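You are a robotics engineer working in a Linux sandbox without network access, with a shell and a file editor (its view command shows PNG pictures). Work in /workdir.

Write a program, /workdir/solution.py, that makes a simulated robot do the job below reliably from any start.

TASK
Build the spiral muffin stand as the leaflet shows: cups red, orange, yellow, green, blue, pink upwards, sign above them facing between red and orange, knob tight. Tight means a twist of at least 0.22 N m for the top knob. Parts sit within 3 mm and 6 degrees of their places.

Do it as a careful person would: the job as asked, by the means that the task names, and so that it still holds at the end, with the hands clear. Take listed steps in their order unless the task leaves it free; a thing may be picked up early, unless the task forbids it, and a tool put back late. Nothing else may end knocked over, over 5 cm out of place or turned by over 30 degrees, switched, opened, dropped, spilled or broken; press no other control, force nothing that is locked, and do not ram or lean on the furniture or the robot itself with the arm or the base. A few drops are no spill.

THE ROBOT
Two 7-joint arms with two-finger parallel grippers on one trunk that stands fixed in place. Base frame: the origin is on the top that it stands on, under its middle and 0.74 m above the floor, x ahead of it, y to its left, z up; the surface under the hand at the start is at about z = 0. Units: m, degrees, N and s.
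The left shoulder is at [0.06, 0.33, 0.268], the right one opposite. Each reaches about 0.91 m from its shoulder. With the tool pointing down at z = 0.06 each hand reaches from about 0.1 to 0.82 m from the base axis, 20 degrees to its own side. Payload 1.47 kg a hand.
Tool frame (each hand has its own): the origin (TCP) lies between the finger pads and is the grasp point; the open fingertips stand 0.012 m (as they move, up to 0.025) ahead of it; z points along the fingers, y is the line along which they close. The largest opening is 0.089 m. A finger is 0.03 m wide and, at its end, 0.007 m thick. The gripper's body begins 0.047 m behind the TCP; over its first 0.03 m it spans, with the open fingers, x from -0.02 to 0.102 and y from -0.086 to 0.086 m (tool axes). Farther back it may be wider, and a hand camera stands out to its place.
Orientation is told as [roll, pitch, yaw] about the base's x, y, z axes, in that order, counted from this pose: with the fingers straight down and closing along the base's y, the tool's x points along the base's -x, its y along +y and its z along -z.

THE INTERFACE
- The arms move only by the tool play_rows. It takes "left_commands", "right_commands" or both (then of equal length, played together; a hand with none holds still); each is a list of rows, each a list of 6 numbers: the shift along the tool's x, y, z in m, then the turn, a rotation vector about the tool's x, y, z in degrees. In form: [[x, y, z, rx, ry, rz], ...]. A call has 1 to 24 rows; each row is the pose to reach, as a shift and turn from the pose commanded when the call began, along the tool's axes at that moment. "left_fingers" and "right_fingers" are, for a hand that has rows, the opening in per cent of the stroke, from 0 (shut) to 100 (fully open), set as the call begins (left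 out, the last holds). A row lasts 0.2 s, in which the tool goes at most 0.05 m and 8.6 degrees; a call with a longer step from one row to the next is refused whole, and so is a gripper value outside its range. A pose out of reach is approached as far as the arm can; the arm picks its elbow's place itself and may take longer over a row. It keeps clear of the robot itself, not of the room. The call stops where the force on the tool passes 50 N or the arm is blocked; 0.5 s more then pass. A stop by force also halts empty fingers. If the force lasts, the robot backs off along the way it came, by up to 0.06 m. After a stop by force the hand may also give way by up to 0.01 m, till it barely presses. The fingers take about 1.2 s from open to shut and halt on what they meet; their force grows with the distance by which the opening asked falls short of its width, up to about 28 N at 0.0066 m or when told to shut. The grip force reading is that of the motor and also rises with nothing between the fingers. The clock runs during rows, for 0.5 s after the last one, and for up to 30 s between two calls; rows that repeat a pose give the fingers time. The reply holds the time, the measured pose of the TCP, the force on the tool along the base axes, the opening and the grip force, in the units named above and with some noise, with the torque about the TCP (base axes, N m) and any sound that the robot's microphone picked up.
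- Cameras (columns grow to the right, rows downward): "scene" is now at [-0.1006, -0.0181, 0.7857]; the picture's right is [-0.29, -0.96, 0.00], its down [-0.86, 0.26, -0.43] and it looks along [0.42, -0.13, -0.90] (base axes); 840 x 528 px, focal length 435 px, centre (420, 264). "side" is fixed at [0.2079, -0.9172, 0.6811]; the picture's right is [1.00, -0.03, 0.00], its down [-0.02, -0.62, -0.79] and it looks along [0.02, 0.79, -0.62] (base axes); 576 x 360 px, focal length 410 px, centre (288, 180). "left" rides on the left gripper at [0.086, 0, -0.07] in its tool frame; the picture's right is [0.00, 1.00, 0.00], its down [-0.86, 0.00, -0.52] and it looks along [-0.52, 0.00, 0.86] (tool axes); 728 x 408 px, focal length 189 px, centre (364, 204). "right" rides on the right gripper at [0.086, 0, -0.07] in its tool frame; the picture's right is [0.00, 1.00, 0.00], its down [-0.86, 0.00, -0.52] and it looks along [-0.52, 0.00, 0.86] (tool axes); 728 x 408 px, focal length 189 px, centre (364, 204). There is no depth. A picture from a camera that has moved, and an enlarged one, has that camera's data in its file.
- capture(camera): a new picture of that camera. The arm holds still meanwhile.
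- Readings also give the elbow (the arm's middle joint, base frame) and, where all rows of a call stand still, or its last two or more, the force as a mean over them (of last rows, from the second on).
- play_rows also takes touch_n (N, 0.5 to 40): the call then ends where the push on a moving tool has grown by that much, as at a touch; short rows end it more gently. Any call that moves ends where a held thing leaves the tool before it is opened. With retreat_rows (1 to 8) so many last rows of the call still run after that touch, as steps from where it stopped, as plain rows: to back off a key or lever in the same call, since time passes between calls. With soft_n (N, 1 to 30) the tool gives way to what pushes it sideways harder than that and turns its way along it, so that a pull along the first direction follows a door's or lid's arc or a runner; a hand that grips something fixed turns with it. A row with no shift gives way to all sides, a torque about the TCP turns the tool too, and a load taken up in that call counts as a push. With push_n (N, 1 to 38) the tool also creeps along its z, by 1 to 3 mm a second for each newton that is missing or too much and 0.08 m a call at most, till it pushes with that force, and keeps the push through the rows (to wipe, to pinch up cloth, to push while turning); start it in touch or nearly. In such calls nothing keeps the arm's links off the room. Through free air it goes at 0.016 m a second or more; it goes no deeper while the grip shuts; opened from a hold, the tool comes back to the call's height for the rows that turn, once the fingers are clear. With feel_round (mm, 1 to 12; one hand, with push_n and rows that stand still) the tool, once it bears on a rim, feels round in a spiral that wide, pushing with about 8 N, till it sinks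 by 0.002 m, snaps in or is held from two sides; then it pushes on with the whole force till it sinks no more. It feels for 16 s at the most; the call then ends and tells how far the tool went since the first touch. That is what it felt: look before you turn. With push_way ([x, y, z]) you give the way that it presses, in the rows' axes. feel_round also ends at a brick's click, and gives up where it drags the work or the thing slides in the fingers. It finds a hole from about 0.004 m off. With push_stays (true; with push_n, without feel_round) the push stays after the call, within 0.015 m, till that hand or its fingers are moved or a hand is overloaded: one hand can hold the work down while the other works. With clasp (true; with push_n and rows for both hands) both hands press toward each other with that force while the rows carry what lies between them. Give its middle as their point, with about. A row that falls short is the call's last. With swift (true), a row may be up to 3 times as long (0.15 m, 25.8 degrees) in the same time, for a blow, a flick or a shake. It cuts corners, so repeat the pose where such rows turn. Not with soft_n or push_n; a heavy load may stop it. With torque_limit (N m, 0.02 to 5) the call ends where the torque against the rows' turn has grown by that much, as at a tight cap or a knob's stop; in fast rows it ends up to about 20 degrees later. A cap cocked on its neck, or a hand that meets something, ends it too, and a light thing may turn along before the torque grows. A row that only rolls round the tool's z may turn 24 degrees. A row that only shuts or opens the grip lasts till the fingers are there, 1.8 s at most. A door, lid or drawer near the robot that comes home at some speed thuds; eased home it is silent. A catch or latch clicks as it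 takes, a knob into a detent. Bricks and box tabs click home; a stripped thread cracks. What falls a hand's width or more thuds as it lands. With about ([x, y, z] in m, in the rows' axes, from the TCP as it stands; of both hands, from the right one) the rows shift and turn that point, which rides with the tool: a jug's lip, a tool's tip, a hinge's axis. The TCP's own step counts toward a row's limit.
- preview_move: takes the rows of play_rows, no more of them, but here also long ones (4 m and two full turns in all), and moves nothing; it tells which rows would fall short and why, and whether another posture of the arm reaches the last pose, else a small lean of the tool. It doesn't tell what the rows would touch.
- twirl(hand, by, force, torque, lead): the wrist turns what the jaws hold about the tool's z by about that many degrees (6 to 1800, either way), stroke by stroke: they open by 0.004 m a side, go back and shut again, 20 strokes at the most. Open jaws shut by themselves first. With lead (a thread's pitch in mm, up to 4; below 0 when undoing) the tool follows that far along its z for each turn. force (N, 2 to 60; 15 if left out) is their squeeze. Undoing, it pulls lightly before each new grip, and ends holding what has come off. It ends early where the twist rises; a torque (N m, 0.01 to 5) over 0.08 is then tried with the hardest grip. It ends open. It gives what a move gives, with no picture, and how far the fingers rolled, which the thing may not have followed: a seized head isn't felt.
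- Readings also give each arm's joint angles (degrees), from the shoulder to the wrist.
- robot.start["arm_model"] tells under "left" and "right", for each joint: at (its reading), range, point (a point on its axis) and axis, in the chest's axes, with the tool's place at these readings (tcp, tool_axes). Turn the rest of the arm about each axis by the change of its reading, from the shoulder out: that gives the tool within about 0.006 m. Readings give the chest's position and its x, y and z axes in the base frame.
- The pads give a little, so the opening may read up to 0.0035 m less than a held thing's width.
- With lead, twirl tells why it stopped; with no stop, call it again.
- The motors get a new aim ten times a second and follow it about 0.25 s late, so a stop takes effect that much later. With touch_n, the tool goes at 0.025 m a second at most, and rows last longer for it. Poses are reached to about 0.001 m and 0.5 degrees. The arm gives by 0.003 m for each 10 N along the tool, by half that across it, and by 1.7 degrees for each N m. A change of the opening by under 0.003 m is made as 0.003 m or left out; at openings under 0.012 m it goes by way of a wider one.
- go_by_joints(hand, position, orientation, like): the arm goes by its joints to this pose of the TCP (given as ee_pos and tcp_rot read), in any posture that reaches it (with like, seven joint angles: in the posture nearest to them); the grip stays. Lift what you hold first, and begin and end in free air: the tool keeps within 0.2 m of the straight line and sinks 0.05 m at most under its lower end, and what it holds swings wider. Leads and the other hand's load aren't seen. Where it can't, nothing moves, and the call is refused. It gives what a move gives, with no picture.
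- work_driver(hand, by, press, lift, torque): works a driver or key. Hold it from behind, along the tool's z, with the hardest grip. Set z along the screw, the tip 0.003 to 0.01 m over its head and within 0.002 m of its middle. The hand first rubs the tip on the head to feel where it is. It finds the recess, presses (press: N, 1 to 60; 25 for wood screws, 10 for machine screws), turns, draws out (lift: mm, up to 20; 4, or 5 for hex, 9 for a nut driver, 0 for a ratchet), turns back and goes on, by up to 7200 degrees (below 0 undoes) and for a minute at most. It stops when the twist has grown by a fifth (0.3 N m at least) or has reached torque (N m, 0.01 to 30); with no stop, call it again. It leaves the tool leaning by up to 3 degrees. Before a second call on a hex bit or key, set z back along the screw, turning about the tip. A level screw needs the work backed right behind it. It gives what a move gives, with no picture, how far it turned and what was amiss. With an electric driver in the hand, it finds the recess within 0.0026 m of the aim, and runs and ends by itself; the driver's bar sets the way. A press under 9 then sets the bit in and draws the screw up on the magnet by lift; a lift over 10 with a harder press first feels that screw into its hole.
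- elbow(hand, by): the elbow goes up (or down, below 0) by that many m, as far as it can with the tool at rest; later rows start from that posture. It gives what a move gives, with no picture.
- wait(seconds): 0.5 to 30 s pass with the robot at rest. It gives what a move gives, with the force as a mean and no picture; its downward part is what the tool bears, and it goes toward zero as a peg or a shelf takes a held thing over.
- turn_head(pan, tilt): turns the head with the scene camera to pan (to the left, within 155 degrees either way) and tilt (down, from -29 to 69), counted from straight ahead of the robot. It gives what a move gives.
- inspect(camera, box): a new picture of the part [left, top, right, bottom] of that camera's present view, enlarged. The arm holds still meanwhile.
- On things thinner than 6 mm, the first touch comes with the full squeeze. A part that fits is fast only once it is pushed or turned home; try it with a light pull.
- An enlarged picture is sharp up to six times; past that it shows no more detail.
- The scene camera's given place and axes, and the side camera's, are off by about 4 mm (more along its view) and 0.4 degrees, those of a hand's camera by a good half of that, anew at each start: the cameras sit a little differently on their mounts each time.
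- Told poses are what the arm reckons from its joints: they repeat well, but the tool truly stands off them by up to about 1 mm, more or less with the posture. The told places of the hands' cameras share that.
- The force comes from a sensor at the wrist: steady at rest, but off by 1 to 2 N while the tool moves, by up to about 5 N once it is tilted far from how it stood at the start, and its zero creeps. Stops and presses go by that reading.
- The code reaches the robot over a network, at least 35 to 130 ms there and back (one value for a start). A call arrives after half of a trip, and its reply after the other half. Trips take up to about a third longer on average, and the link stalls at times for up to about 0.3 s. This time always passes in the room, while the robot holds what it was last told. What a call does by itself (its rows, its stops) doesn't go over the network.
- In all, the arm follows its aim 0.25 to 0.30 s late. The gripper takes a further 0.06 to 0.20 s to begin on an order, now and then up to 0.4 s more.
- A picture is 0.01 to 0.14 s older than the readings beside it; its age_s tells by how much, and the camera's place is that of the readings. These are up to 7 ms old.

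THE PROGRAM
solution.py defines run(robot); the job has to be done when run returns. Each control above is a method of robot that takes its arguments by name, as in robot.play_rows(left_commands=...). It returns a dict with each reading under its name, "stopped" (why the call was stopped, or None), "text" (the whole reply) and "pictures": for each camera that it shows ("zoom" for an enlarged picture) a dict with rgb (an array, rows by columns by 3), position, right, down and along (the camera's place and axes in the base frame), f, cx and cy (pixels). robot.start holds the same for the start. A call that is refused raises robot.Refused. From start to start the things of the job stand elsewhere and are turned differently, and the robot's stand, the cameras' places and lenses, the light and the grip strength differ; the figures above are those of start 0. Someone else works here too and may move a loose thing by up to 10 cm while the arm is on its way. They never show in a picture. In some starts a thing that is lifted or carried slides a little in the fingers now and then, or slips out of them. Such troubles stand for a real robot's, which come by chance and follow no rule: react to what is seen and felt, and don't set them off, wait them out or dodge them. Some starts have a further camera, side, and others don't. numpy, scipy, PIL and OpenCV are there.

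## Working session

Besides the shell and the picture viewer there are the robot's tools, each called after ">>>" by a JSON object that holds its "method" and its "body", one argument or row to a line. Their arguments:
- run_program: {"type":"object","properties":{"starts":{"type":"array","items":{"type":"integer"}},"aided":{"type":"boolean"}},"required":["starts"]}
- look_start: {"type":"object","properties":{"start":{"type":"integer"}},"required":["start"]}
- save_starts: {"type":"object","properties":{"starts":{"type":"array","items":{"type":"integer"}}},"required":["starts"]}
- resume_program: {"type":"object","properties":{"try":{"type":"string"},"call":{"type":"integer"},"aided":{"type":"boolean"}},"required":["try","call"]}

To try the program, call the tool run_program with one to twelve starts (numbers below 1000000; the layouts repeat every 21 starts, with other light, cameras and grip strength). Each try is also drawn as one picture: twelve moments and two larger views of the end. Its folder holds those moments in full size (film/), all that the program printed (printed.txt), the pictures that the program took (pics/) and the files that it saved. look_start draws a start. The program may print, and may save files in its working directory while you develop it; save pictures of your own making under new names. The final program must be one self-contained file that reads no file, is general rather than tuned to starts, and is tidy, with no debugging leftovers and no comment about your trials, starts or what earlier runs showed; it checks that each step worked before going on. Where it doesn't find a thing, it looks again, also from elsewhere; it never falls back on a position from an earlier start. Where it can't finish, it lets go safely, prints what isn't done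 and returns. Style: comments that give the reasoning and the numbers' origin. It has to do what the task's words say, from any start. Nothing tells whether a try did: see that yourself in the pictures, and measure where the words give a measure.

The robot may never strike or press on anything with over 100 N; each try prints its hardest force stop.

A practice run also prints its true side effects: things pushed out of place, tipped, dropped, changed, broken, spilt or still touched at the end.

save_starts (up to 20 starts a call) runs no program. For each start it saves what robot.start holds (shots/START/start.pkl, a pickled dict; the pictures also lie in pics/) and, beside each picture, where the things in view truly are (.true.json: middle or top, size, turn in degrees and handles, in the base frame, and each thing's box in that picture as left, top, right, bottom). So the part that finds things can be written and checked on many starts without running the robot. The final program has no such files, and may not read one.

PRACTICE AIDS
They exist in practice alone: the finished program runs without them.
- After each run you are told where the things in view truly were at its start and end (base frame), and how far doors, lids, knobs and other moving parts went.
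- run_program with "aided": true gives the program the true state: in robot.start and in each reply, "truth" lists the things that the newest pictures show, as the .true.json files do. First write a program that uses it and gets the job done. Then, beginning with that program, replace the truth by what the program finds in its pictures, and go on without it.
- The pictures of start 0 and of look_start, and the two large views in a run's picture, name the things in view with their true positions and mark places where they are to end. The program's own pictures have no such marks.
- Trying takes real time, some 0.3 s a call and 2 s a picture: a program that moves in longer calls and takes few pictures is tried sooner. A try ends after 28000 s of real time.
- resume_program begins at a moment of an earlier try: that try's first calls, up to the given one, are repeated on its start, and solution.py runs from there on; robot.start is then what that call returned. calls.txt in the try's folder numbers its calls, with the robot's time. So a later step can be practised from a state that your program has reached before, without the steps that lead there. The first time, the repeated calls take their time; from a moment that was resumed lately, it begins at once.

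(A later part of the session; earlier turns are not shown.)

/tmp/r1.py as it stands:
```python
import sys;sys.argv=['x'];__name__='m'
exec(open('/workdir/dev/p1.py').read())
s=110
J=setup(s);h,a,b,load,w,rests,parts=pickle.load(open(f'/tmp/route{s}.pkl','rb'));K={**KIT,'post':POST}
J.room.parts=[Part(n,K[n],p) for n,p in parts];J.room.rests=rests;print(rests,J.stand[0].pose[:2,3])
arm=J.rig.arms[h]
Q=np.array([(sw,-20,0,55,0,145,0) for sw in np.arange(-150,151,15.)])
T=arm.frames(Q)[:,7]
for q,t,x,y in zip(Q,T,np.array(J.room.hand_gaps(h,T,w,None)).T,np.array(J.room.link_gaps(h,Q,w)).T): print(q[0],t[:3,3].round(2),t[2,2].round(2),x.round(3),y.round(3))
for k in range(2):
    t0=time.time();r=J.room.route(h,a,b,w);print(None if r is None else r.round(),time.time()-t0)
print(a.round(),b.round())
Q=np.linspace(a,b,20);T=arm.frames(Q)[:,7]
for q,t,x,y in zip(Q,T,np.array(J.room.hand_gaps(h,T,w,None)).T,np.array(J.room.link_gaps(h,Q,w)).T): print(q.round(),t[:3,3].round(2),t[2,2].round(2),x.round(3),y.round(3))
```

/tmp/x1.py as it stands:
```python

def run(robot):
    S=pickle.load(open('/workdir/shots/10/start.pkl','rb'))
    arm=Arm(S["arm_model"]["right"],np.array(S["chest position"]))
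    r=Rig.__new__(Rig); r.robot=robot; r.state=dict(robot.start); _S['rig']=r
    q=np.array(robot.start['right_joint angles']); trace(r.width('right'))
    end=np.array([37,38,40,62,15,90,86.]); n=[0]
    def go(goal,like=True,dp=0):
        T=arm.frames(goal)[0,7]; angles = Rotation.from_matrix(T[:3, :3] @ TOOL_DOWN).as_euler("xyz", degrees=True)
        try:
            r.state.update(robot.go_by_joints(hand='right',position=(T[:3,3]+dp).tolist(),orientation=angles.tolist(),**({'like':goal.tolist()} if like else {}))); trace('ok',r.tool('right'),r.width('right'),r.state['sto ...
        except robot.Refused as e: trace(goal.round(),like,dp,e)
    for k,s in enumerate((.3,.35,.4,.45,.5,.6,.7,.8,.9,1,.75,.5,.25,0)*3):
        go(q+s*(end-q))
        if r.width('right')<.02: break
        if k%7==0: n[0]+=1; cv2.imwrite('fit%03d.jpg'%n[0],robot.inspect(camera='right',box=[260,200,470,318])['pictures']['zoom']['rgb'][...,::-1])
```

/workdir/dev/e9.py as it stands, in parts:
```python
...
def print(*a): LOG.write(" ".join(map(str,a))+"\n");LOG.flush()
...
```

```bash
cd /workdir; cat src/g_rig.py; cat dev/mk.sh; cat dev/rep.sh; cat dev/hooks.py; ls runs | tail -30
```

```text
# ---------------------------------------------------------------------------------------------
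# The robot's controls and readings, in terms of poses.
# ---------------------------------------------------------------------------------------------
EYE = (0.086, 0, -0.07)  # a hand camera's place in its tool frame, from the robot's data
STRAY = 0.025  # the links may lie this far from where they were planned: swings leave them 30 mm


class Trouble(Exception):
    """A step did not work out; it may be tried again in another way."""


class NoWay(Trouble):
    """The robot would not make a move, or no free way was found for it. Nothing was touched."""


class Rig:
    def __init__(self, robot):
        self.robot, self.state = robot, dict(robot.start)
        chest = np.array(robot.start["chest position"])
        self.arms = {hand: Arm(robot.start["arm_model"][hand], chest) for hand in HANDS}
        pictures = robot.start["pictures"]
        self.mounts = {camera: np.zeros(6) for camera in pictures}  # errors of the told places
        self.drifts = {hand: np.zeros(3) for hand in HANDS}
        self.offsets = {hand: pictures[hand]["position"] - apply(self.tool(hand), EYE) for hand in HANDS}
        self.lenses = {camera: self.view_of(pictures[camera], camera) for camera in (*HANDS, "scene")}
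        self.eyes = {hand: inverse(self.tool(hand)) @ self.lenses[hand].told for hand in HANDS}

    def call(self, control, **arguments):
        """Gives the reason why the call was stopped, or None."""
        try:
            self.state.update({"stopped": None, **getattr(self.robot, control)(**arguments)})
        except self.robot.Refused as refusal:
            raise NoWay(f"{control} was refused: {refusal}") from None
        return self.state["stopped"]

    def tool(self, hand):
        axes = turn("xyz", self.state[hand + "_tcp_rot"]) @ TOOL_DOWN
        return pose_of(self.state[hand + "_ee_pos"] + self.drifts[hand], axes)

    def view_of(self, picture, camera, wood=None):
        """A camera is fast on its hand, yet their told places disagree: by up to 2 mm that stay as they
        are, and are taken off the camera's, and by 0.5 mm that go with the posture, and are added to the tool's."""
        if camera in HANDS:
            picture = {**picture, "position": picture["position"] - self.offsets[camera]}
            self.drifts[camera] += picture["position"] - apply(self.tool(camera), EYE)
        return View(picture, camera, self.mounts[camera], wood)

    def joints(self, hand):
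        return np.array(self.state[hand + "_joint angles"])

    def width(self, hand):
        return self.state[hand + "_width"]

    def opening(self, hand):
        return round(self.width(hand), 3)

    def force(self, hand):
        return np.array(self.state[hand + "_wrist_force"])

    def twist(self, hand):
        """The torque about the vertical, at rest: a mean, as single readings scatter by 0.015 N m."""
        readings = []
        for _ in range(4):
            self.call("wait", seconds=0.5)
            readings.append(self.state[hand + "_wrist_torque"][2])
        return np.mean(readings)

    def rows(self, hand, target, step):
        """A straight line of rows. They count from the commanded pose; reckoning them from the
        measured one takes out the arm's steady error."""
        change = change_of(inverse(self.tool(hand)) @ target)
        count = int(np.ceil(max(np.linalg.norm(change[:3]) / step, np.linalg.norm(change[3:]) / 6, 1e-6)))
        return np.linspace(0, change, min(count, 23) + 1)[1:].tolist()

    def glide(self, hand, target, step=0.025, **options):
        """A straight move. The arm follows 0.3 s late, so the last row is given twice."""
        rows = self.rows(hand, target, step)
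        return self.call("play_rows", **{hand + "_commands": rows + rows[-1:]}, **options)

    def reaches(self, hand, target):
        self.call("preview_move", **{hand + "_commands": self.rows(hand, target, 0.025)})
        return "fall short" not in self.state["text"]

    def jaws(self, hand, opening):
        share = min(100.0, 100 * opening / STROKE)
        self.call("play_rows", **{hand + "_commands": [[0.0] * 6], hand + "_fingers": share})

    def swing(self, hand, start, goal):
        """Goes straight in joint angles, in pieces so short that the tool's way is nearly straight
        too; a piece that the robot refuses is halved. Tells whether the arm took up the postures
        that were asked."""
        tools, span = self.arms[hand].frames(np.linspace(start, goal, 3))[:, 7], np.abs(goal - start).max()
        if np.linalg.norm(tools[1, :3, 3] - tools[::2, :3, 3].mean(0)) < 0.04 and span < 75:
            angles = Rotation.from_matrix(tools[2, :3, :3] @ TOOL_DOWN).as_euler("xyz", degrees=True)
            try:
                stop = self.call("go_by_joints", hand=hand, position=tools[2, :3, 3].tolist(),
                                 orientation=angles.tolist(), like=goal.tolist())
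            except NoWay:
                trace("   REFUSED swing", hand, start.round(), goal.round())
                if span < 15:
                    return False
            else:
                trace_swing(hand, goal, self.joints(hand))
                if stop:
                    raise Trouble(f"the {hand} arm was stopped on its way: {stop}")
                return self.arms[hand].apart(self.joints(hand), goal) < STRAY
        middle = max((start + share * (goal - start) for share in (0.5, 0.42, 0.58, 0.35, 0.65)),
                     key=lambda joints: min(abs(joints[1]), BENT))
        return self.swing(hand, start, middle) and self.swing(hand, middle, goal)

    def photo(self, camera, points=None, margin=0.0):
        """A new picture; a hand's can be enlarged till it just shows these points with a margin."""
        lens = self.lenses[camera]
        if points is None:
            self.call("capture", camera=camera)
            return self.view_of(self.state["pictures"][camera], camera, lens.wood)
        local = apply(inverse(self.tool(camera) @ self.eyes[camera]), np.atleast_2d(points))
        # Things look larger towards the edge of a wide picture; detail ends at six times.
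        border = margin * lens.f * np.linalg.norm(local, axis=1, keepdims=True) / local[:, 2:] ** 2
        low, high = (lens.pixels(local) - border).min(0), (lens.pixels(local) + border).max(0)
        half = np.clip(max((high - low) / lens.size), 1 / 6, 1) * lens.size / 2
        middle = ((low + high) / 2).clip(half, lens.size - half)
        self.call("inspect", camera=camera, box=np.r_[middle - half, middle + half].round().astype(int).tolist())
        return self.view_of(self.state["pictures"]["zoom"], camera, lens.wood)
cd /workdir; printf 'def run(robot): resume(robot, "%s", %s, %s)\n' $1 $2 ${3:-True} > /tmp/r2.py; python build.py dev dev/r1.py /tmp/r2.py $4
for d in /workdir/runs/$1*; do echo == $(basename $d) $(cat $d/printed.txt | cut -c1-150); grep -E "TROUBLE|END|STOP|Traceback|SOUND|roomier" $d/log.txt | grep -v "rose to the torque" | cut -c1-150 | head -${2:-14}; done


import pickle, time, traceback
_LOG = open("log.txt", "w"); _S = {"rig": None, "truth": {}, "n": 0, "t0": time.time()}
def _fmt(a):
    if isinstance(a, np.ndarray):
        if a.shape == (4, 4): return "<%.1f %.1f %.1f y%.1f l%.1f>" % (*a[:3, 3] * 1000, yaw_of(a), lean_of(a))
        if a.shape == (6,): return "[%.2f %.2f %.2f mm %.2f %.2f %.2f]" % (*a[:3] * 1000, *a[3:])
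        return "[" + " ".join("%.4g" % x for x in a.ravel().round(4)) + "]"
    return "%.4g" % a if isinstance(a, (float, np.floating)) else str(a)
def trace(*a):
    r = _S["rig"]; _LOG.write("%6.1f #%d %s\n" % (r.state["time"] if r else 0, _S.get("calls", 0), " ".join(map(_fmt, a)))); _LOG.flush()
def trace_fit(tag, views, shape, pose):
    for v in views:
        im = v.rgb[..., ::-1].copy()
        for u in v.edges(shape, pose)[1]: cv2.circle(im, (int(round(u[0] * 4)), int(round(u[1] * 4))), 4, (0, 255, 0), -1, cv2.LINE_AA, 2)
        _S["n"] += 1; cv2.putText(im, "%d %s" % (_S["n"], tag), (3, 16), 0, .6, (0, 255, 255), 2); cv2.imwrite("fit%03d.jpg" % _S["n"], im, [1, 88])
    keep = [dict(rgb=cv2.imencode(".png", v.rgb)[1], f=v.f, centre=v.centre, told=v.told, pose=v.pose, wood=v.wood, camera=v.camera, balls=v.balls,
                 blockers=[(_name_of(s), p) for s, p in v.blockers]) for v in views]
    members = [(_name_of(s), p) for s, p in getattr(shape, "members", [(shape, np.eye(4))])]
    pickle.dump(dict(tag=tag, views=keep, members=members, pose=pose, truth=_S["rig"].state.get("truth")), open("fit%03d.pkl" % _S["n"], "wb"))
def _name_of(shape):
    for n, k in {**KIT, "post": POST}.items():
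        if k.shape is shape: return n
        for i, f in enumerate(FALLEN.get(k, ())):
            if f.shape is shape: return ("fallen", n, i)
    return ("hand", [o for o in np.arange(0, 91) / 1000 if _S["hands"].get(round(o, 3)) is shape])
_S["hands"] = {}
_hand_shape = hand_shape
def hand_shape(o):
    _S["hands"][round(o, 3)] = _hand_shape(o); return _hand_shape(o)
def trace_stock(found, names, views):
    miss = list(names); [miss.remove(p.name) for p in found]; E = []
    for p in found:
        c = [t for t in _S["truth"].values() if p.name in t["name"]]
        if c: E.append(min(np.linalg.norm(np.array(t["centre"][:2]) - apply(p.pose, (0.0415 if p.name == "arm" else 0, 0, 0))[:2]) for t in c) * 1000)
    trace("stock", len(views), "views; missing", miss, "errors", np.round(E, 1), "fallen", [(p.name, FALLEN[KIT[p.name]].index(p.kind), _fmt(p.pose)) for p in found if p.kind.fallen])
    for v in views:
        im = v.rgb[..., ::-1].copy()
        for p in found:
            for u in v.edges(p.kind.shape, p.pose)[1][::3]: cv2.circle(im, (int(round(u[0] * 4)), int(round(u[1] * 4))), 2, (0, 255, 0), -1, cv2.LINE_AA, 2)
        _S["n"] += 1; cv2.putText(im, "%d stock" % _S["n"], (3, 16), 0, .6, (0, 255, 255), 2); cv2.imwrite("fit%03d.jpg" % _S["n"], im, [1, 88])
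_call = Rig.call
def _logged_call(self, control, **arguments):
    _S["rig"] = self; _S["calls"] = _S.get("calls", 0) + 1
    stop = _call(self, control, **arguments)
    if control in ("capture", "inspect"):
        for t in self.state.get("truth") or []: _S["truth"][(t["name"], tuple(np.round(t["centre"], 2)))] = t
    if stop and "as much as was asked" not in stop: trace("   STOP", control, stop)
    if "sound" in self.state and self.state["sound"]: trace("   SOUND", self.state.pop("sound"))
    return stop
Rig.call = _logged_call
_run = run
def run(robot):
    try: _run(robot)
    except Exception: trace(traceback.format_exc()); print("EXC", traceback.format_exc()[-300:])
    trace("END real %.0f s" % (time.time() - _S["t0"]))
def truth_error(part, pose):
    L = [t for t in _S["rig"].state.get("truth") or [] if part.name.split()[0] in t["name"] and part.name.split()[-1] in t["name"]]
    if not L or part.kind.fallen: return ""
    k = part.kind; P = k.shape.points; c = apply(pose, (0.0415 if k is ARM else 0.00125 if k is SIGN else 0, 0, P[:, 2].max() / 2))
    t = min(L, key=lambda t: np.linalg.norm(t["centre"] - c)); d = (np.array(t["centre"]) - c) * 1000
    return "TRUE(%.1f %.1f %.1f y%.1f)" % (*d, wrap(t["yaw"] - 90 * (k is SIGN) - yaw_of(pose), k.period) if k.period else 0)
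def trace_swing(hand, goal, actual):
    if np.abs(goal - actual).max() > 4: trace("   swing off", hand, goal.round(), actual.round())
def trace_watch(view, shape, old, pose, here, there, shown, rim):
    _S.setdefault("watch", []).append((here, there))
    if there > here + 0.05 or here < 0.3 or view.camera != "scene":
        trace("   watch", view.camera, here, there, shown, rim, (pose - old)[:2, 3]); trace_fit("watch", [view], shape, pose)
_run2 = run
def run(robot):
    _run2(robot); W = np.array(_S.get("watch", [(0, 0)])); trace("watch here min/med", W[:, 0].min(), np.median(W[:, 0]), "gain max", (W[:, 1] - W[:, 0]).max())
_next_move = Planner.next_move
def _saved_move(self):
    r = self.rig
    pickle.dump(dict(parts=[(p.name, p.pose, self.stand.index(p) if p in self.stand else -1, FALLEN[KIT[p.name]].index(p.kind) if p.kind.fallen else -1) for p in self.room.parts], upset=self.upset, mounts=r.mounts, rests=self.room.rests, 
                     heights=self.room.heights, state={k: v for k, v in r.state.items() if k != "pictures"}, calibrated=self.calibrated), open("state%03d.pkl" % _S["calls"], "wb"))
    if not _S.get("saved"): _S["saved"] = 1; pickle.dump(dict(r.robot.start), open("start.pkl", "wb"))
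    return _next_move(self)
Planner.next_move = _saved_move
def restore(robot, folder, call, cls=None):
    class Wrapped:
        start = pickle.load(open(folder + "/start.pkl", "rb"))
        def __getattr__(s, k): return getattr(robot, k)
    D = pickle.load(open(folder + "/state%03d.pkl" % call, "rb")); J = (cls or Job)(Wrapped()); K = {**KIT, "post": POST}
    J.rig.state.update(D["state"]); J.rig.mounts = D["mounts"]; J.room.rests = D["rests"]; J.calibrated = D["calibrated"]; J.room.set_clutter(D["heights"])
    J.upset = D.get("upset", set()); J.room.parts = [Part(d[0], K[d[0]] if len(d) < 4 or d[3] < 0 else FALLEN[K[d[0]]][d[3]], d[1]) for d in D["parts"]]; J.stand = [p for i, p in sorted((d[2], p) for d, p in zip(D["parts"], J.room.parts) if d[2] >= 0)]; J.todo = J.todo[len(J.stand) - 2:]
    return J
043_start191
043_start193
043_start194
043_start198
043_start200
043_start202
043_start203
043_start204
043_start206
043_start208
043_start210
044_start209
044_start212
044_start213
044_start216
044_start217
044_start218
044_start220
044_start222
044_start226
044_start228
044_start230
044_start231
045_start222
046_start222
047_start222
048_start191
048_start50
048_start56
048_start75
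```

```bash
cd /workdir; for s in 191 50 75 56; do echo == $s; grep -nE "twirl|tighten|knob" runs/048_start$s/log.txt | cut -c1-260 | head -40; done
```

```text
== 191
261: 611.8 #448 PLAN knob right 3.293 <453.0 -280.0 0.0 y0.0 l0.0> grasp [-0.3304 -0.0885 -0.9397] back 0
263: 633.2 #457 locate knob <453.4 -280.2 -0.0 y-60.0 l0.0> 0.8289 needed 0.45 moved [0.38 0.25 -0.04 mm 0.00 0.00 0.00] 
264: 635.3 #459 locate knob <453.2 -280.2 0.1 y-60.0 l0.0> 0.7215 needed 0.45 moved [-0.04 -0.17 0.16 mm 0.00 0.00 0.00] 
429:1043.9 #778 PLAN knob right 1.434 <240.0 160.0 0.0 y0.0 l0.0> grasp [0 0 -1] back 0
433:1054.4 #787 locate knob <240.6 160.7 -0.0 y-30.0 l0.0> 0.8421 needed 0.45 moved [0.18 0.89 -0.03 mm 0.00 0.00 0.00] 
434:1056.6 #789 locate knob <240.5 160.4 0.3 y-30.0 l0.0> 0.7692 needed 0.45 moved [-0.00 -0.28 0.38 mm 0.00 0.00 0.00] 
437:1066.6 #798 in hand knob [0.17 0.14 0.05 mm -0.00 0.01 0.00] 0.8571 0.0336 
438:1069.2 #800 in hand knob [-0.12 0.03 0.06 mm -0.00 0.02 -0.00] 0.8947 0.0336 
439:1069.2 #800 line up knob [-0.27 -0.18 -0.69 mm 0.00 0.00 -0.44] 0.7875 0.8256
450:1082.8 #813 knob touches <358.4 -206.8 236.4 y-94.4 l0.1>
451:1148.7 #814 twirl None [0.3587 -0.2069 0.2649] 1080
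452:1220.5 #817 twirl None [0.3586 -0.2075 0.2627] 710
453:1267.6 #820    STOP twirl the twist at the wrist rose to the torque asked for
454:1267.6 #820 twirl the twist at the wrist rose to the torque asked for [0.3588 -0.2072 0.26] 352
455:1337.2 #887 tighten 21.5 142 -0.0025 [0 0.125 0.0825 0.125 0.135 0.135 0.155 0.1525 0.17 0.15 0.165 0.17 0.165]
456:1351.0 #889    STOP twirl the twist at the wrist rose to the torque asked for
457:1351.0 #889 twirl the twist at the wrist rose to the torque asked for [0.3587 -0.207 0.2607] 1
458:1420.7 #956 tighten 21.2 160.7 -0.01 [0 0.1325 0.14 0.13 0.1525 0.1375 0.1425 0.1475 0.15 0.15 0.165 0.21 0.16]
459:1434.6 #958    STOP twirl the twist at the wrist rose to the torque asked for
460:1434.6 #958 twirl the twist at the wrist rose to the torque asked for [0.3592 -0.2074 0.2605] 1
461:1504.8 #1025 tighten 20.9 163.5 -0.0075 [0 0.13 0.125 0.1625 0.1425 0.1425 0.1525 0.15 0.1525 0.165 0.16 0.1675 0.1825]
462:1518.6 #1027    STOP twirl the twist at the wrist rose to the torque asked for
463:1518.6 #1027 twirl the twist at the wrist rose to the torque asked for [0.3589 -0.2071 0.2611] 1
464:1589.0 #1094 tighten 20.7 164 -0.0075 [0 0.14 0.1225 0.1325 0.135 0.1525 0.1425 0.155 0.1575 0.15 0.17 0.165 0.1675]
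465:1590.2 #1095 TROUBLE the knob does not get tight
490:1664.7 #1163 stock 10 views; missing ['knob'] errors [] fallen []
491:1664.7 #1163 TROUBLE the knob is not to be seen
516:1733.9 #1226 stock 10 views; missing ['knob'] errors [] fallen []
517:1733.9 #1226 TROUBLE the knob is not to be seen
543:1801.7 #1289 stock 10 views; missing ['knob'] errors [] fallen []
544:1801.7 #1289 TROUBLE the knob is not to be seen
570:1872.3 #1352 stock 10 views; missing ['knob'] errors [] fallen []
571:1872.3 #1352 TROUBLE the knob is not to be seen
596:1943.1 #1415 stock 10 views; missing ['knob'] errors [] fallen []
597:1943.1 #1415 TROUBLE the knob is not to be seen
622:2014.9 #1478 stock 10 views; missing ['knob'] errors [] fallen []
623:2014.9 #1478 TROUBLE the knob is not to be seen
648:2085.0 #1541 stock 10 views; missing ['knob'] errors [] fallen []
649:2085.0 #1541 TROUBLE the knob is not to be seen
662:<run_path>.Trouble: the knob is not to be seen
== 50
440:1064.6 #805 PLAN knob left 1.623 <460.7 -137.9 0.0 y0.0 l0.0> grasp [0 0 -1] back 0
443:1080.0 #817 locate knob <459.7 -136.9 -0.1 y0.0 l0.0> 0.887 needed 0.45 moved [-1.03 1.01 -0.06 mm 0.00 0.00 0.00] 
444:1082.2 #819 locate knob <459.4 -136.6 -0.0 y0.0 l0.0> 0.8291 needed 0.45 moved [-0.27 0.23 0.05 mm 0.00 0.00 0.00] 
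447:1094.6 #829 in hand knob [-0.01 -0.07 -0.04 mm -0.00 0.03 0.00] 0.9262 0.0335 
448:1097.1 #831 in hand knob [0.11 -0.03 0.03 mm 0.00 0.03 -0.00] 0.8952 0.0335 
449:1097.1 #831 line up knob [-0.01 -0.81 -0.25 mm 0.00 0.00 -0.10] 0.8098 0.8088
460:1110.6 #844 knob touches <289.6 -100.1 236.7 y-29.8 l0.5>
461:1175.2 #845 twirl None [0.2911 -0.099 0.266] 980
462:1240.5 #848 twirl None [0.2897 -0.1003 0.2621] 900
463:1297.3 #851    STOP twirl the twist at the wrist rose to the torque asked for
464:1297.3 #851 twirl the twist at the wrist rose to the torque asked for [0.2902 -0.1001 0.2602] 353
465:1366.8 #918 tighten 20.8 -23.5 -0.0175 [0 0.1275 0.105 0.1225 0.1175 0.115 0.1125 0.115 0.1275 0.11 0.115 0.1275 0.125]
466:1396.4 #920    STOP twirl the twist at the wrist rose to the torque asked for
467:1396.4 #920 twirl the twist at the wrist rose to the torque asked for [0.2898 -0.1002 0.2607] 143
468:1465.4 #987 tighten 20.9 -14.3 -0.0025 [0 0.11 0.1475 0.1025 0.11 0.085 0.105 0.08 0.09 0.09 0.105 0.115 0.1125]
469:1482.3 #989    STOP twirl the twist at the wrist rose to the torque asked for
470:1482.3 #989 twirl the twist at the wrist rose to the torque asked for [0.2902 -0.1003 0.2607] 30
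471:1552.0 #1056 tighten 21.1 -21.6 -0.005 [0 0.1375 0.1425 0.12 0.12 0.0875 0.145 0.1275 0.1275 0.13 0.1925 0.1675 0.1325]
472:1598.0 #1058    STOP twirl the twist at the wrist rose to the torque asked for
473:1598.0 #1058 twirl the twist at the wrist rose to the torque asked for [0.2895 -0.1 0.2601] 133
474:1668.5 #1125 tighten 21.3 -23.3 0 [0 0.1375 0.1725 0.165 0.15 0.1475 0.13 0.1075 0.1375 0.1275 0.1575 0.1575 0.1575]
475:1670.4 #1126 TROUBLE the knob does not get tight
499:1739.0 #1189 stock 10 views; missing ['knob'] errors [] fallen []
500:1739.0 #1189 TROUBLE the knob is not to be seen
525:1812.5 #1253 stock 10 views; missing ['knob'] errors [] fallen []
526:1812.5 #1253 TROUBLE the knob is not to be seen
552:1887.1 #1317 stock 10 views; missing ['knob'] errors [] fallen []
553:1887.1 #1317 TROUBLE the knob is not to be seen
578:1961.8 #1381 stock 10 views; missing ['knob'] errors [] fallen []
579:1961.8 #1381 TROUBLE the knob is not to be seen
603:2036.2 #1445 stock 10 views; missing ['knob'] errors [] fallen []
604:2036.2 #1445 TROUBLE the knob is not to be seen
629:2113.4 #1509 stock 10 views; missing ['knob'] errors [] fallen []
630:2113.4 #1509 TROUBLE the knob is not to be seen
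655:2186.5 #1573 stock 10 views; missing ['knob'] errors [] fallen []
656:2186.5 #1573 TROUBLE the knob is not to be seen
669:<run_path>.Trouble: the knob is not to be seen
== 75
449:1037.6 #786 PLAN knob left 1.4 <361.4 -103.3 0.0 y0.0 l0.0> grasp [0 0 -1] back 0
451:1044.1 #792 locate knob <360.1 -102.1 0.4 y-90.0 l0.0> 0.885 needed 0.45 moved [-1.28 -1.31 0.42 mm 0.00 0.00 0.00] 
452:1046.4 #794 locate knob <360.0 -101.9 0.4 y-90.0 l0.0> 0.8 needed 0.45 moved [-0.17 -0.10 -0.04 mm 0.00 0.00 0.00] 
455:1056.3 #802 in hand knob [0.09 0.06 -0.43 mm -0.00 0.01 0.00] 0.944 0.0332 
456:1058.8 #804 in hand knob [0.21 -0.05 0.07 mm -0.01 -0.01 0.00] 0.9127 0.0332 
457:1058.8 #804 line up knob [0.28 -0.62 -0.68 mm 0.00 0.00 -0.20] 0.8753 0.7973
476:1085.8 #829 knob touches <146.7 14.5 236.0 y-90.0 l0.2>
477:1151.5 #830 twirl None [0.1464 0.0147 0.2639] 1080
478:1231.8 #833    STOP twirl the twist at the wrist rose to the torque asked for
479:1231.8 #833 twirl the twist at the wrist rose to the torque asked for [0.1456 0.0154 0.2636] 1047
480:1301.9 #900 tighten 25.9 -175.1 -0.0125 [0 0.1075 0.125 0.115 0.105 0.12 0.1375 0.1525 0.1375 0.1275 0.17 0.1325 0.1375]
481:1325.0 #902    STOP twirl the twist at the wrist rose to the torque asked for
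482:1325.0 #902 twirl the twist at the wrist rose to the torque asked for [0.1464 0.0149 0.2613] 1
483:1394.8 #969 tighten 25.5 -50.7 -0.01 [0 0.1525 0.1575 0.1725 0.1775 0.18 0.1825 0.1875 0.1925 0.1875 0.1975 0.185 0.1725]
484:1408.4 #971    STOP twirl the twist at the wrist rose to the torque asked for
485:1408.4 #971 twirl the twist at the wrist rose to the torque asked for [0.146 0.0144 0.2611] 0
486:1478.5 #1038 tighten 25.3 -74.2 -0.02 [0 0.2025 0.2175 0.2375 0.2275 0.23 0.2225 0.215 0.2125 0.2125 0.21 0.225 0.2125]
487:1492.6 #1040    STOP twirl the twist at the wrist rose to the torque asked for
488:1492.6 #1040 twirl the twist at the wrist rose to the torque asked for [0.1466 0.0148 0.2613] 1
489:1562.6 #1107 tighten 26 -96.5 -0.01 [0 0.2375 0.24 0.2525 0.25 0.245 0.245 0.2275 0.23 0.205 0.23 0.24 0.25]
490:1566.2 #1111 seat knob [-0.40 0.18 -0.56 mm 0.00 -0.40 0.00] 0.7041 
== 56
417: 991.2 #757 PLAN knob left 2.028 <420.7 -116.1 0.0 y0.0 l0.0> grasp [0 0 -1] back 0
419:1003.4 #768 locate knob <421.1 -116.5 1.1 y-15.0 l0.0> 0.8596 needed 0.45 moved [0.46 -0.29 1.07 mm 0.00 0.00 0.00] 
420:1005.4 #770 locate knob <421.2 -116.5 1.2 y-15.0 l0.0> 0.8174 needed 0.45 moved [0.17 0.05 0.16 mm 0.00 0.00 0.00] 
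423:1017.0 #780 in hand knob [0.34 -0.03 -0.21 mm -0.00 0.01 0.00] 0.879 0.0336 
424:1019.5 #782 in hand knob [0.22 0.01 -0.16 mm -0.00 0.03 0.00] 0.8862 0.0336 
425:1019.5 #782 line up knob [0.85 0.83 -0.71 mm 0.00 0.00 0.75] 0.8591 0.8671
434:1031.1 #793 knob touches <289.4 -200.3 237.2 y-29.2 l0.1>
435:1098.2 #794 twirl None [0.2887 -0.2009 0.2663] 1080
436:1166.4 #797 twirl None [0.2886 -0.2005 0.2624] 1020
437:1192.3 #800    STOP twirl the twist at the wrist rose to the torque asked for
438:1192.3 #800 twirl the twist at the wrist rose to the torque asked for [0.2883 -0.2012 0.2616] 85
439:1262.5 #867 tighten 27.9 -122 -0.02 [0 0.1425 0.1625 0.1625 0.125 0.1775 0.17 0.155 0.17 0.16 0.15 0.1475 0.185]
440:1276.5 #869    STOP twirl the twist at the wrist rose to the torque asked for
441:1276.5 #869 twirl the twist at the wrist rose to the torque asked for [0.2893 -0.201 0.2614] 1
442:1346.5 #936 tighten 27.7 -146.2 -0.03 [0 0.145 0.1775 0.13 0.1675 0.1525 0.155 0.0575 0.1875 0.1875 0.135 0.215 0.195]
443:1368.9 #938    STOP twirl the twist at the wrist rose to the torque asked for
444:1368.9 #938 twirl the twist at the wrist rose to the torque asked for [0.288 -0.2014 0.2616] 0
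445:1439.2 #1005 tighten 28.2 2.4 -0.0325 [0 0.19 0.1875 0.205 0.195 0.21 0.1925 0.18 0.175 0.2075 0.1825 0.0625 0.16]
446:1452.9 #1007    STOP twirl the twist at the wrist rose to the torque asked for
447:1452.9 #1007 twirl the twist at the wrist rose to the torque asked for [0.2879 -0.1991 0.2615] 1
448:1523.1 #1074 tighten 28 -21.7 -0.0375 [0 0.295 0.225 0.215 0.23 0.1525 0.19 0.125 0.135 0.06 0.005 -0.005 0.0325]
449:1527.5 #1078 seat knob [0.49 0.17 -0.24 mm 0.00 0.61 0.00] 0.3398 
450:1527.5 #1078 TROUBLE the knob is not seen in its place
486:1624.3 #1142 stock 10 views; missing ['knob', 'red cup', 'orange cup', 'yellow cup', 'green cup', 'blue cup', 'pink cup'] errors [] fallen []
526:1749.5 #1214 stock 10 views; missing ['knob', 'red cup', 'orange cup', 'yellow cup', 'green cup', 'blue cup', 'pink cup'] errors [] fallen []
566:1876.2 #1287 stock 10 views; missing ['knob', 'red cup', 'orange cup', 'yellow cup', 'green cup', 'blue cup', 'pink cup'] errors [] fallen []
606:2003.9 #1362 stock 10 views; missing ['knob', 'red cup', 'orange cup', 'yellow cup', 'green cup', 'blue cup', 'pink cup'] errors [] fallen []
644:2132.9 #1435 stock 10 views; missing ['knob', 'red cup', 'orange cup', 'yellow cup', 'green cup', 'blue cup', 'pink cup'] errors [] fallen []
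685:2259.7 #1509 stock 10 views; missing ['knob', 'red cup', 'orange cup', 'yellow cup', 'green cup', 'blue cup', 'pink cup'] errors [] fallen []
723:2387.7 #1583 stock 10 views; missing ['knob', 'red cup', 'orange cup', 'yellow cup', 'green cup', 'blue cup', 'pink cup'] errors [] fallen []
761:2515.5 #1656 stock 10 views; missing ['knob', 'red cup', 'orange cup', 'yellow cup', 'green cup', 'blue cup', 'pink cup'] errors [] fallen []
```

```bash
cd /workdir; for d in 045 046 047; do echo == $d; cat runs/${d}_start222/printed.txt | cut -c1-400 | head -80; done; ls dev; sed -n 805,822p runs/044_start222/calls.txt | cut -c1-300
```

```text
== 045
time: 1273.3
left_ee_pos: [0.1459, 0.0142, 0.262]
left_tcp_rot: [0.2, 0.1, -76.7]
left_wrist_force: [0.8, 0.0, 0.8]
left_mean force: [0.78, -0.02, 0.79]
left_wrist_torque: [0.0, 0.12, 0.02]
left_width: 0.0504
left_grasp_force: 0.2
left_joint angles: [137.5, -47.7, -46.8, 136.3, -33.2, 82.3, -149.7]
left_elbow: [0.228, 0.432, 0.492]
right_ee_pos: [0.2127, -0.2885, 0.6398]
right_tcp_rot: [-0.1, -0.1, -164.8]
right_wrist_force: [0.2, 0.9, -0.6]
right_mean force: [0.13, 0.75, -0.63]
right_wrist_torque: [-0.14, 0.0, 0.01]
right_width: 0.0745
right_grasp_force: 0.1
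right_joint angles: [14.6, -19.8, 0.2, 54.7, 0.2, 145.2, -0.3]
right_elbow: [0.012, -0.342, 0.561]
chest position: [0.0001, 0.0002, 0.268]
chest axes: [[1.0, 0.0, 0.0], [0.0, 1.0, 0.0], [0.0, 0.0, 1.0]]
head pan, tilt: [0.8, 65.7]
fingers rolled: 1030.0
strokes: 8
stopped: the twist at the wrist rose to the torque asked for
gripped [0.1459, 0.0142, 0.2621] 0.0335 [0.02, 0.08, 0.02]
1 -77.0 0.14 None
1 -77.3 0.15 None
1 -77.6 0.17 None
1 -78.4 0.22 None
1 -78.6 0.2 None
1 -79.3 0.22 None
1 -79.6 0.23 None
1 -80.3 0.23 None
1 -80.5 0.24 None
1 -81.2 0.23 None
-1 -80.8 0.0 None
-1 -80.3 -0.03 None
-1 -79.8 -0.11 None
-1 -79.0 -0.12 None
-1 -78.1 -0.15 None
-1 -77.8 -0.11 None
-1 -76.9 -0.11 None
-1 -76.0 0.04 None
-1 -75.4 -0.07 None
-1 -74.8 -0.13 None
-1 -74.1 0.06 None
-1 -73.2 0.06 None
-1 -72.7 -0.07 None
-1 -71.7 -0.1 None
-1 -71.3 0.06 None
-1 -70.5 -0.01 None
== 046
[]
{'foot': (90.0, [0.146, 0.014, 0.122])}
gripped -76.7 28.1 [0.02, 0.1, 0.0] {'foot': (90.0, [0.146, 0.014, 0.122])}
1.0 -77.4 0.17 [0.5, -0.1, 1.0] 0.0335 {'foot': (90.0, [0.146, 0.014, 0.122])}
1.0 -78.1 0.21 [0.4, 0.1, 1.1] 0.0335 {'foot': (90.0, [0.146, 0.014, 0.122])}
1.0 -79.0 0.25 [0.3, 0.5, 1.5] 0.0335 {'foot': (90.0, [0.146, 0.014, 0.122])}
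1.0 -80.2 0.22 [0.2, 0.2, 0.9] 0.0335 {'foot': (90.0, [0.146, 0.014, 0.122])}
1.0 -81.1 0.24 [0.3, -0.1, 0.7] 0.0335 {'foot': (90.0, [0.146, 0.014, 0.122])}
1.0 -82.0 0.25 [0.3, 0.0, 1.1] 0.0335 {'foot': (90.0, [0.146, 0.014, 0.122])}
-1.0 -81.5 0.01 [0.8, -0.1, 0.9] 0.0335 {'foot': (90.0, [0.146, 0.014, 0.122])}
-1.0 -80.7 -0.1 [0.8, -0.3, 0.7] 0.0335 {'foot': (90.0, [0.146, 0.014, 0.122])}
-1.0 -79.8 -0.14 [-0.1, -0.5, 0.8] 0.0335 {'foot': (90.0, [0.146, 0.014, 0.122])}
-1.0 -78.9 -0.17 [0.3, -0.4, 1.0] 0.0335 {'foot': (90.0, [0.146, 0.014, 0.122])}
-1.0 -77.7 0.02 [1.8, 0.0, 0.9] 0.0335 {'foot': (90.0, [0.146, 0.014, 0.122])}
-1.0 -76.8 -0.1 [1.0, 0.2, 1.1] 0.0335 {'foot': (90.0, [0.146, 0.014, 0.122])}
-1.0 -75.8 -0.06 [0.1, -0.4, 1.0] 0.0335 {'foot': (90.0, [0.146, 0.014, 0.122])}
-1.0 -74.9 -0.02 [0.1, -0.5, 1.0] 0.0335 {'foot': (90.0, [0.146, 0.014, 0.122])}
-1.0 -73.8 -0.05 [1.2, 0.3, 1.1] 0.0335 {'foot': (90.0, [0.146, 0.014, 0.122])}
-1.0 -72.8 -0.13 [-0.2, -0.3, 1.2] 0.0335 {'foot': (90.0, [0.146, 0.014, 0.122])}
-1.0 -71.7 -0.05 [0.0, -0.6, 0.9] 0.0335 {'foot': (90.0, [0.146, 0.014, 0.122])}
-1.0 -70.8 0.06 [1.7, 0.8, 1.0] 0.0335 {'foot': (90.0, [0.146, 0.014, 0.122])}
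== 047
gripped -76.7 27.8 [0.02, 0.08, 0.02] [90.0]
1.0 -77.2 0.18 [0.5, 0.0, 0.9] 0.0335 [90.0]
1.0 -78.1 0.25 [0.4, 0.2, 1.0] 0.0335 [90.0]
3.0 -81.3 0.28 [0.7, 0.5, 1.5] 0.0335 [90.0]
3.0 -84.2 0.31 [0.2, 0.0, 0.8] 0.0335 [90.0]
3.0 -87.0 0.32 [0.3, -0.2, 0.8] 0.0335 [90.0]
3.0 -89.8 0.37 [0.2, -0.3, 0.8] 0.0335 [90.0]
3.0 -93.0 0.35 [0.3, -0.2, 0.9] 0.0335 [90.0]
3.0 -95.7 0.37 [0.5, -0.3, 0.6] 0.0335 [90.0]
3.0 -98.8 0.37 [0.2, 0.0, 0.8] 0.0331 [90.0]
3.0 -101.8 0.4 [0.1, 0.0, 0.8] 0.0331 [89.0]
3.0 -104.7 0.39 [0.0, -0.3, 0.9] 0.0335 [89.0]
3.0 -108.1 0.39 [0.7, 0.2, 0.9] 0.0335 [89.0]
3.0 -111.0 0.4 [0.8, 0.4, 1.1] 0.0335 [89.0]
3.0 -114.1 0.37 [0.1, 0.1, 0.9] 0.0335 [89.0]
3.0 -116.8 0.31 [0.1, 0.1, 0.9] 0.0335 [89.0]
3.0 -119.9 0.35 [0.0, 0.2, 0.9] 0.0335 [89.0]
a2.py
a3.py
a4.py
c1.py
c2.py
c3.py
c4.py
caps.py
cmp.py
data.py
dims.py
dims2.py
dims_head.py
dims_tail.py
e1.py
e2.py
e3.py
e4.py
e5.py
e6.py
e7.py
e8.py
e9.py
ed.py
fits.py
grid.py
h1.py
h10.py
h11.py
h12.py
h13.py
h14.py
h15.py
h16.py
h2.py
h3.py
h4.py
h5.py
h6.py
h7.py
h8.py
h9.py
held.py
hooks.py
kin0.py
kin1.py
lay.py
lib0.py
load.py
map.py
mk.sh
off.py
ov.py
ov2.py
ov3.py
p1.py
p2.py
p3.py
peg.py
peg2.py
peg3.py
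r1.py
rect.py
rep.sh
s1.py
s2.py
sg.py
showshots.py
sv.py
sw.py
sw2.py
t1.py
t10.py
t11.py
t2.py
t3.py
t4.py
t5.py
t6.py
t7.py
t8.py
t9.py
tags.py
vis0.py
x1.py
x2.py
805 1117.3 s play_rows
806 1118.3 s play_rows
807 1119.4 s play_rows
808 1120.5 s play_rows
809 1121.5 s play_rows
810 1122.5 s play_rows
811 1189.9 s twirl
812 1190.7 s play_rows
813 1191.8 s play_rows
814 1270.6 s twirl
815 1271.5 s play_rows
816 1273.1 s play_rows
817 1273.2 s inspect
818 1274.5 s play_rows
819 1274.7 s capture
820 1276.9 s go_by_joints
821 1277.0 s capture
822 1277.5 s inspect
```

```bash
cd /workdir; ls runs/047_start222 | head -40; ls runs/048_start191 | grep -v "^fit\|^state" | head; ls runs/047_start222/pics | head -50; sed -n 810,826p runs/048_start191/calls.txt; cat dev/x1.py | head -50; cat dev/x2.py | head -60; cat dev/r1.py
```

```text
calls.txt
film
film.png
pics
printed.txt
solution.py
calls.txt
film
film.png
log.txt
pics
printed.txt
solution.py
start.pkl
872_zoom.json
872_zoom.png
873_scene.json
873_scene.png
875_zoom.json
875_zoom.png
876_scene.json
876_scene.png
878_zoom.json
878_zoom.png
879_scene.json
879_scene.png
881_zoom.json
881_zoom.png
882_scene.json
882_scene.png
884_zoom.json
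884_zoom.png
885_scene.json
885_scene.png
887_zoom.json
887_zoom.png
888_scene.json
888_scene.png
890_zoom.json
890_zoom.png
891_scene.json
891_scene.png
893_zoom.json
893_zoom.png
894_scene.json
894_scene.png
896_zoom.json
896_zoom.png
897_scene.json
897_scene.png
899_zoom.json
899_zoom.png
900_scene.json
900_scene.png
902_zoom.json
902_zoom.png
903_scene.json
903_scene.png
905_zoom.json
905_zoom.png
906_scene.json
906_scene.png
908_zoom.json
908_zoom.png
810 1079.8 s play_rows
811 1080.8 s play_rows
812 1081.8 s play_rows
813 1082.8 s play_rows
814 1148.7 s twirl
815 1149.5 s play_rows
816 1150.5 s play_rows
817 1220.5 s twirl
818 1221.3 s play_rows
819 1223.3 s play_rows
820 1267.6 s twirl
821 1268.4 s play_rows
822 1269.4 s play_rows
823 1270.4 s wait
824 1271.5 s wait
825 1272.5 s wait
826 1273.5 s wait
def run(robot):
    now=dict(robot.start);robot.start=pickle.load(open('/workdir/shots/5/start.pkl','rb'))
    rig=Rig(robot);rig.state.update(now);room=Room(rig);h='right';T=rig.tool(h);print(rig.joints('right'),rig.joints('left'),T[:3,3])
    G=shifted(T,-0.09*UP)
    rig.call('preview_move',right_commands=rig.rows(h,G,0.01));print(rig.state['text'][:900])
    rig.glide(h,G,0.01);print(rig.state['text'][:500]);q=rig.joints(h)
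    room=room.now();print(q,room.hand_gaps(h,rig.tool(h)[None],.046,None),room.link_gaps(h,q[None],.046))
    rig.call('capture',camera='scene');rig.call('capture',camera='side')
import re
def run(robot):
    J=Job(robot);J.first_look();rig=J.rig;R=np.random.default_rng(1);out=[]
    for h in HANDS:
        s=1 if h=='left' else -1
        J.place_camera(h,[np.array([0.3,0.12*s,0.5])],[TOOL_DOWN]);T=rig.tool(h);q0=rig.joints(h)
        for k in range(450):
            c=np.array([(0.06,0.33*s,0),(0.06,-0.33*s,0),(0,0,0),(0,0,0)][k%4]);a=R.uniform(-100,100)
            if k%4==1: a=s*R.uniform(0,100)
            z=R.choice([0.03,0.03,0.03,0.08,0.15,0.25]);tilt=R.choice([0,0,20,38]);az=R.uniform(-150,150)
            ax=turn('z',az)@turn('y',-tilt)@TOOL_DOWN;d=heading(a)
            P=[pose_of(c+0.27*d+0.35*UP,TOOL_DOWN),pose_of(c+0.27*d+0.35*UP,ax),pose_of(c+0.27*d+z*UP,ax)]+[pose_of(c+(0.27-0.012*i)*d+z*UP,ax) for i in range(1,21)]
            try: rig.call('preview_move',**{h+'_commands':[change_of(inverse(T)@p).tolist() for p in P]})
            except Trouble as e: print(e);continue
            out.append(dict(h=h,T=T,q0=q0,qo=rig.joints(OTHER[h]),P=P,kind=k%4,text=rig.state['text'].split('\ntime')[0]))
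    pickle.dump(out,open('prev.pkl','wb'))

def resume(robot, run, call, ready=True):
    """Goes on with the job from a saved planning state."""
    global Job
    J = restore(robot, "/workdir/runs/" + run, call); _S["calls"] = call; _S["rig"] = J.rig
    if ready:
        get_ready = J.get_ready
        def once(): J.get_ready = get_ready
        J.get_ready = once
    Job = lambda robot: J
    _run3(robot)
_run3 = run
```

```bash
cd /workdir; grep -n -i -B1 -A12 "knob" src/c_parts.py | head -120; cat build.py
```

```text
53-           [(0, 0, 29, 28)], 0.028, 0.0575, floor=0.010)
54:KNOB = Kind(Shape().turned([(10.8, 0), (10.8, 17.3)])
55-            .turned([(16.8, 17.3), (17.2, 27), (15.7, 29.7), (12, 32.3), (7, 32.9)], dome=26),
56-            [(0, 0, 17, 33)], 0.0275, 0.034, floor=0.007)
57-TIN = Kind(Shape(6).turned([(99, 0), (99, 86)]), [(0, 0, 103, 92), (0, 0, 16, 115)], 0.086)
58:KIT = {"foot": FOOT, "thick collar": THICK, "arm": ARM, "sign": SIGN, "thin collar": THIN, "knob": KNOB,
59-       **{colour + " cup": CUP for colour in COLOURS}, "red tin": TIN, "green tin": TIN}
60-
61-
62-@dataclass(eq=False)
63-class Part:
64-    name: str
65-    kind: Kind
66-    pose: np.ndarray
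67-    rivals: tuple = ()  # other ways in which it might be lying there, as seen from afar
68-
69-    def solids(self):
70-        """Its bulk as the planner's solids (see gap_to)."""
--
116-FALLS = {ARM: [(90, 60, 91.3), (90, 60, -91.3), (188, 85)], CUP: [(80, 55), (180, 100)],
117:         KNOB: [(90, 80), (70, 60), (180, 90)], THICK: [(90, 55)], THIN: [(90, 55)]}
118-FALLEN = {kind: [fallen_kind(kind, *fall) for fall in falls] for kind, falls in FALLS.items()}
119-
120-
121-# ---------------------------------------------------------------------------------------------
122-# The gripper, in its tool frame, from the robot's data and from side views.
123-# ---------------------------------------------------------------------------------------------
124-STROKE = 0.0887
125-PAD_HALF = 0.016
126-TILTS = (-62, 38)  # the hand leans so far over the table: any further, and its block or its camera would touch
127-
128-
129-def tip_ahead(opening):
import sys,glob,re
text=''.join(open(f).read() for f in sorted(glob.glob('/workdir/src/*.py')))
if sys.argv[1:2]==['final']:
    text=''.join(l for l in text.splitlines(True) if not re.match(r'\s*trace(_\w+)?\(',l))
else:
    text+=open('/workdir/dev/hooks.py').read()+''.join(open(f).read() for f in sys.argv[2:])
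compile(text,'solution.py','exec');open('/workdir/solution.py','w').write(text);print(text.count('\n'),'lines')
```

```bash
cd /workdir; cat runs/047_start222/solution.py | tail -30; cat runs/047_start222/pics/872_zoom.json
```

```text
import numpy as np
def run(robot):
    s = robot.start
    hand = min(("left", "right"), key=lambda h: s[h + "_ee_pos"][2])
    def rows(r, **k):
        return robot.play_rows(**{hand + "_commands": r}, **k)
    def truth():
        robot.inspect(camera=hand, box=[304, 212, 425, 280])
        return [t["yaw"] for t in robot.capture(camera="scene").get("truth") or [] if "foot" in t["name"]]
    r = rows([[0] * 6], **{hand + "_fingers": 0})
    print("gripped", r[hand + "_tcp_rot"][2], r[hand + "_grasp_force"], r[hand + "_wrist_torque"], truth())
    for way in [1.0] * 2 + [3.0] * 14:
        r = rows([[0, 0, 0, 0, 0, way * k] for k in (0.33, 0.66, 1, 1)])
        print(way, r[hand + "_tcp_rot"][2], r[hand + "_wrist_torque"][2], r[hand + "_wrist_force"], r[hand + "_width"], truth())
{"position": [0.1256, 0.0976, 0.3325], "right": [0.9732, 0.2298, 0.0045], "down": [0.1944, -0.8336, 0.5169], "along": [0.1226, -0.5022, -0.856], "f": 1135.4, "cx": 361.0, "cy": -48.0, "age_s": 0.015}
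```

View /workdir/runs/047_start222/pics/872_zoom.png

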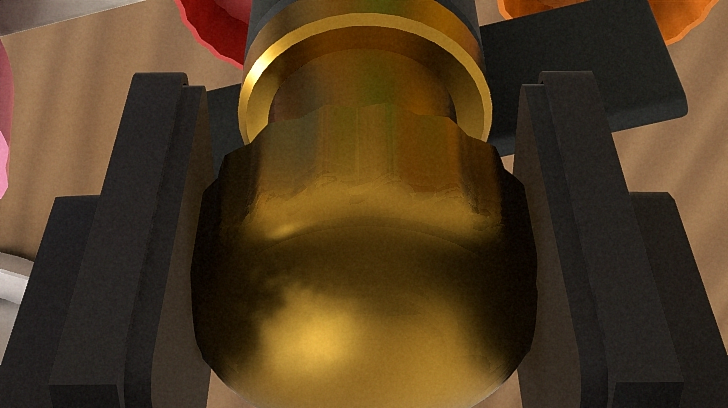

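```bash
cd /workdir; cp solution.py dev/solution_048_dev.py.txt; cat > dev/k1.py <<'EOF'
import numpy as np, pickle, cv2
def run(robot):
    s = robot.start
    hand = min(("left", "right"), key=lambda h: s[h + "_ee_pos"][2])
    n = [0]
    def rows(r, **k):
        return robot.play_rows(**{hand + "_commands": r}, **k)
    def say(tag, r):
        print(tag, "t", r["time"], "yaw", r[hand + "_tcp_rot"][2], "pos", r[hand + "_ee_pos"], "Tz", r[hand + "_wrist_torque"][2], "F", r[hand + "_wrist_force"], "w", r[hand + "_width"], r[hand + "_grasp_force"], "j7", r[hand + "_joint angles"][6], r.get("stopped"), flush=True)
    def zoom(tag):
        r = robot.inspect(camera=hand, box=[304, 212, 425, 280]); n[0] += 1
        cv2.imwrite("z%02d.png" % n[0], r["pictures"]["zoom"]["rgb"][..., ::-1]); say("  Z%02d %s" % (n[0], tag), r)
    def foot():
        print("  foot", [(t["yaw"], t["centre"]) for t in robot.capture(camera="scene").get("truth") or [] if "foot" in t["name"]])
    def jaws(p):
        return rows([[0] * 6], **{hand + "_fingers": p})
    foot()
    r = robot.twirl(hand=hand, by=1080, force=15, torque=0.3, lead=1.25); print(r["text"].split("time")[0]); say("twirl", r); print(r.get("fingers rolled"), r.get("strokes"))
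    foot(); zoom("after twirl")
    say("open", jaws(57))
    say("shut", jaws(0)); zoom("shut")
    r = rows([[0, 0, 0, 0, 0, 2]] * 2); say("2 deg", r); zoom("2 deg")
    for k in range(5):
        say("still", robot.wait(seconds=0.5))
    zoom("rested")
    for limit in (0.2, 0.25, 0.3, 0.35):
        say("open", jaws(45)); say("shut", jaws(0)); zoom("regrip")
        r = rows([[0, 0, 0, 0, 0, 0.3 * k] for k in range(1, 25)], torque_limit=limit); say("limit %.2f" % limit, r); zoom("limit")
    foot()
    say("open", jaws(57)); say("back", rows([[0, 0, 0, 0, 0, -k] for k in (8, 16, 24, 30, 30)]))
    for tq in (0.3, 0.36, 0.45):
        zoom("before twirl")
        r = robot.twirl(hand=hand, by=30, force=30, torque=tq, lead=1.25); print(r["text"].split("time")[0]); say("twirl %.2f" % tq, r); print(r.get("fingers rolled"), r.get("strokes"))
        zoom("after twirl"); foot()
    say("shut", jaws(0)); zoom("shut")
    for k in range(8):
        say("undo", rows([[0, 0, 0, 0, 0, -1.5 * k] for k in (0.33, 0.66, 1)])); 
        if k % 2: zoom("undo")
    say("open", jaws(57))
EOF
cp dev/k1.py solution.py
```

```text
(no output)
```

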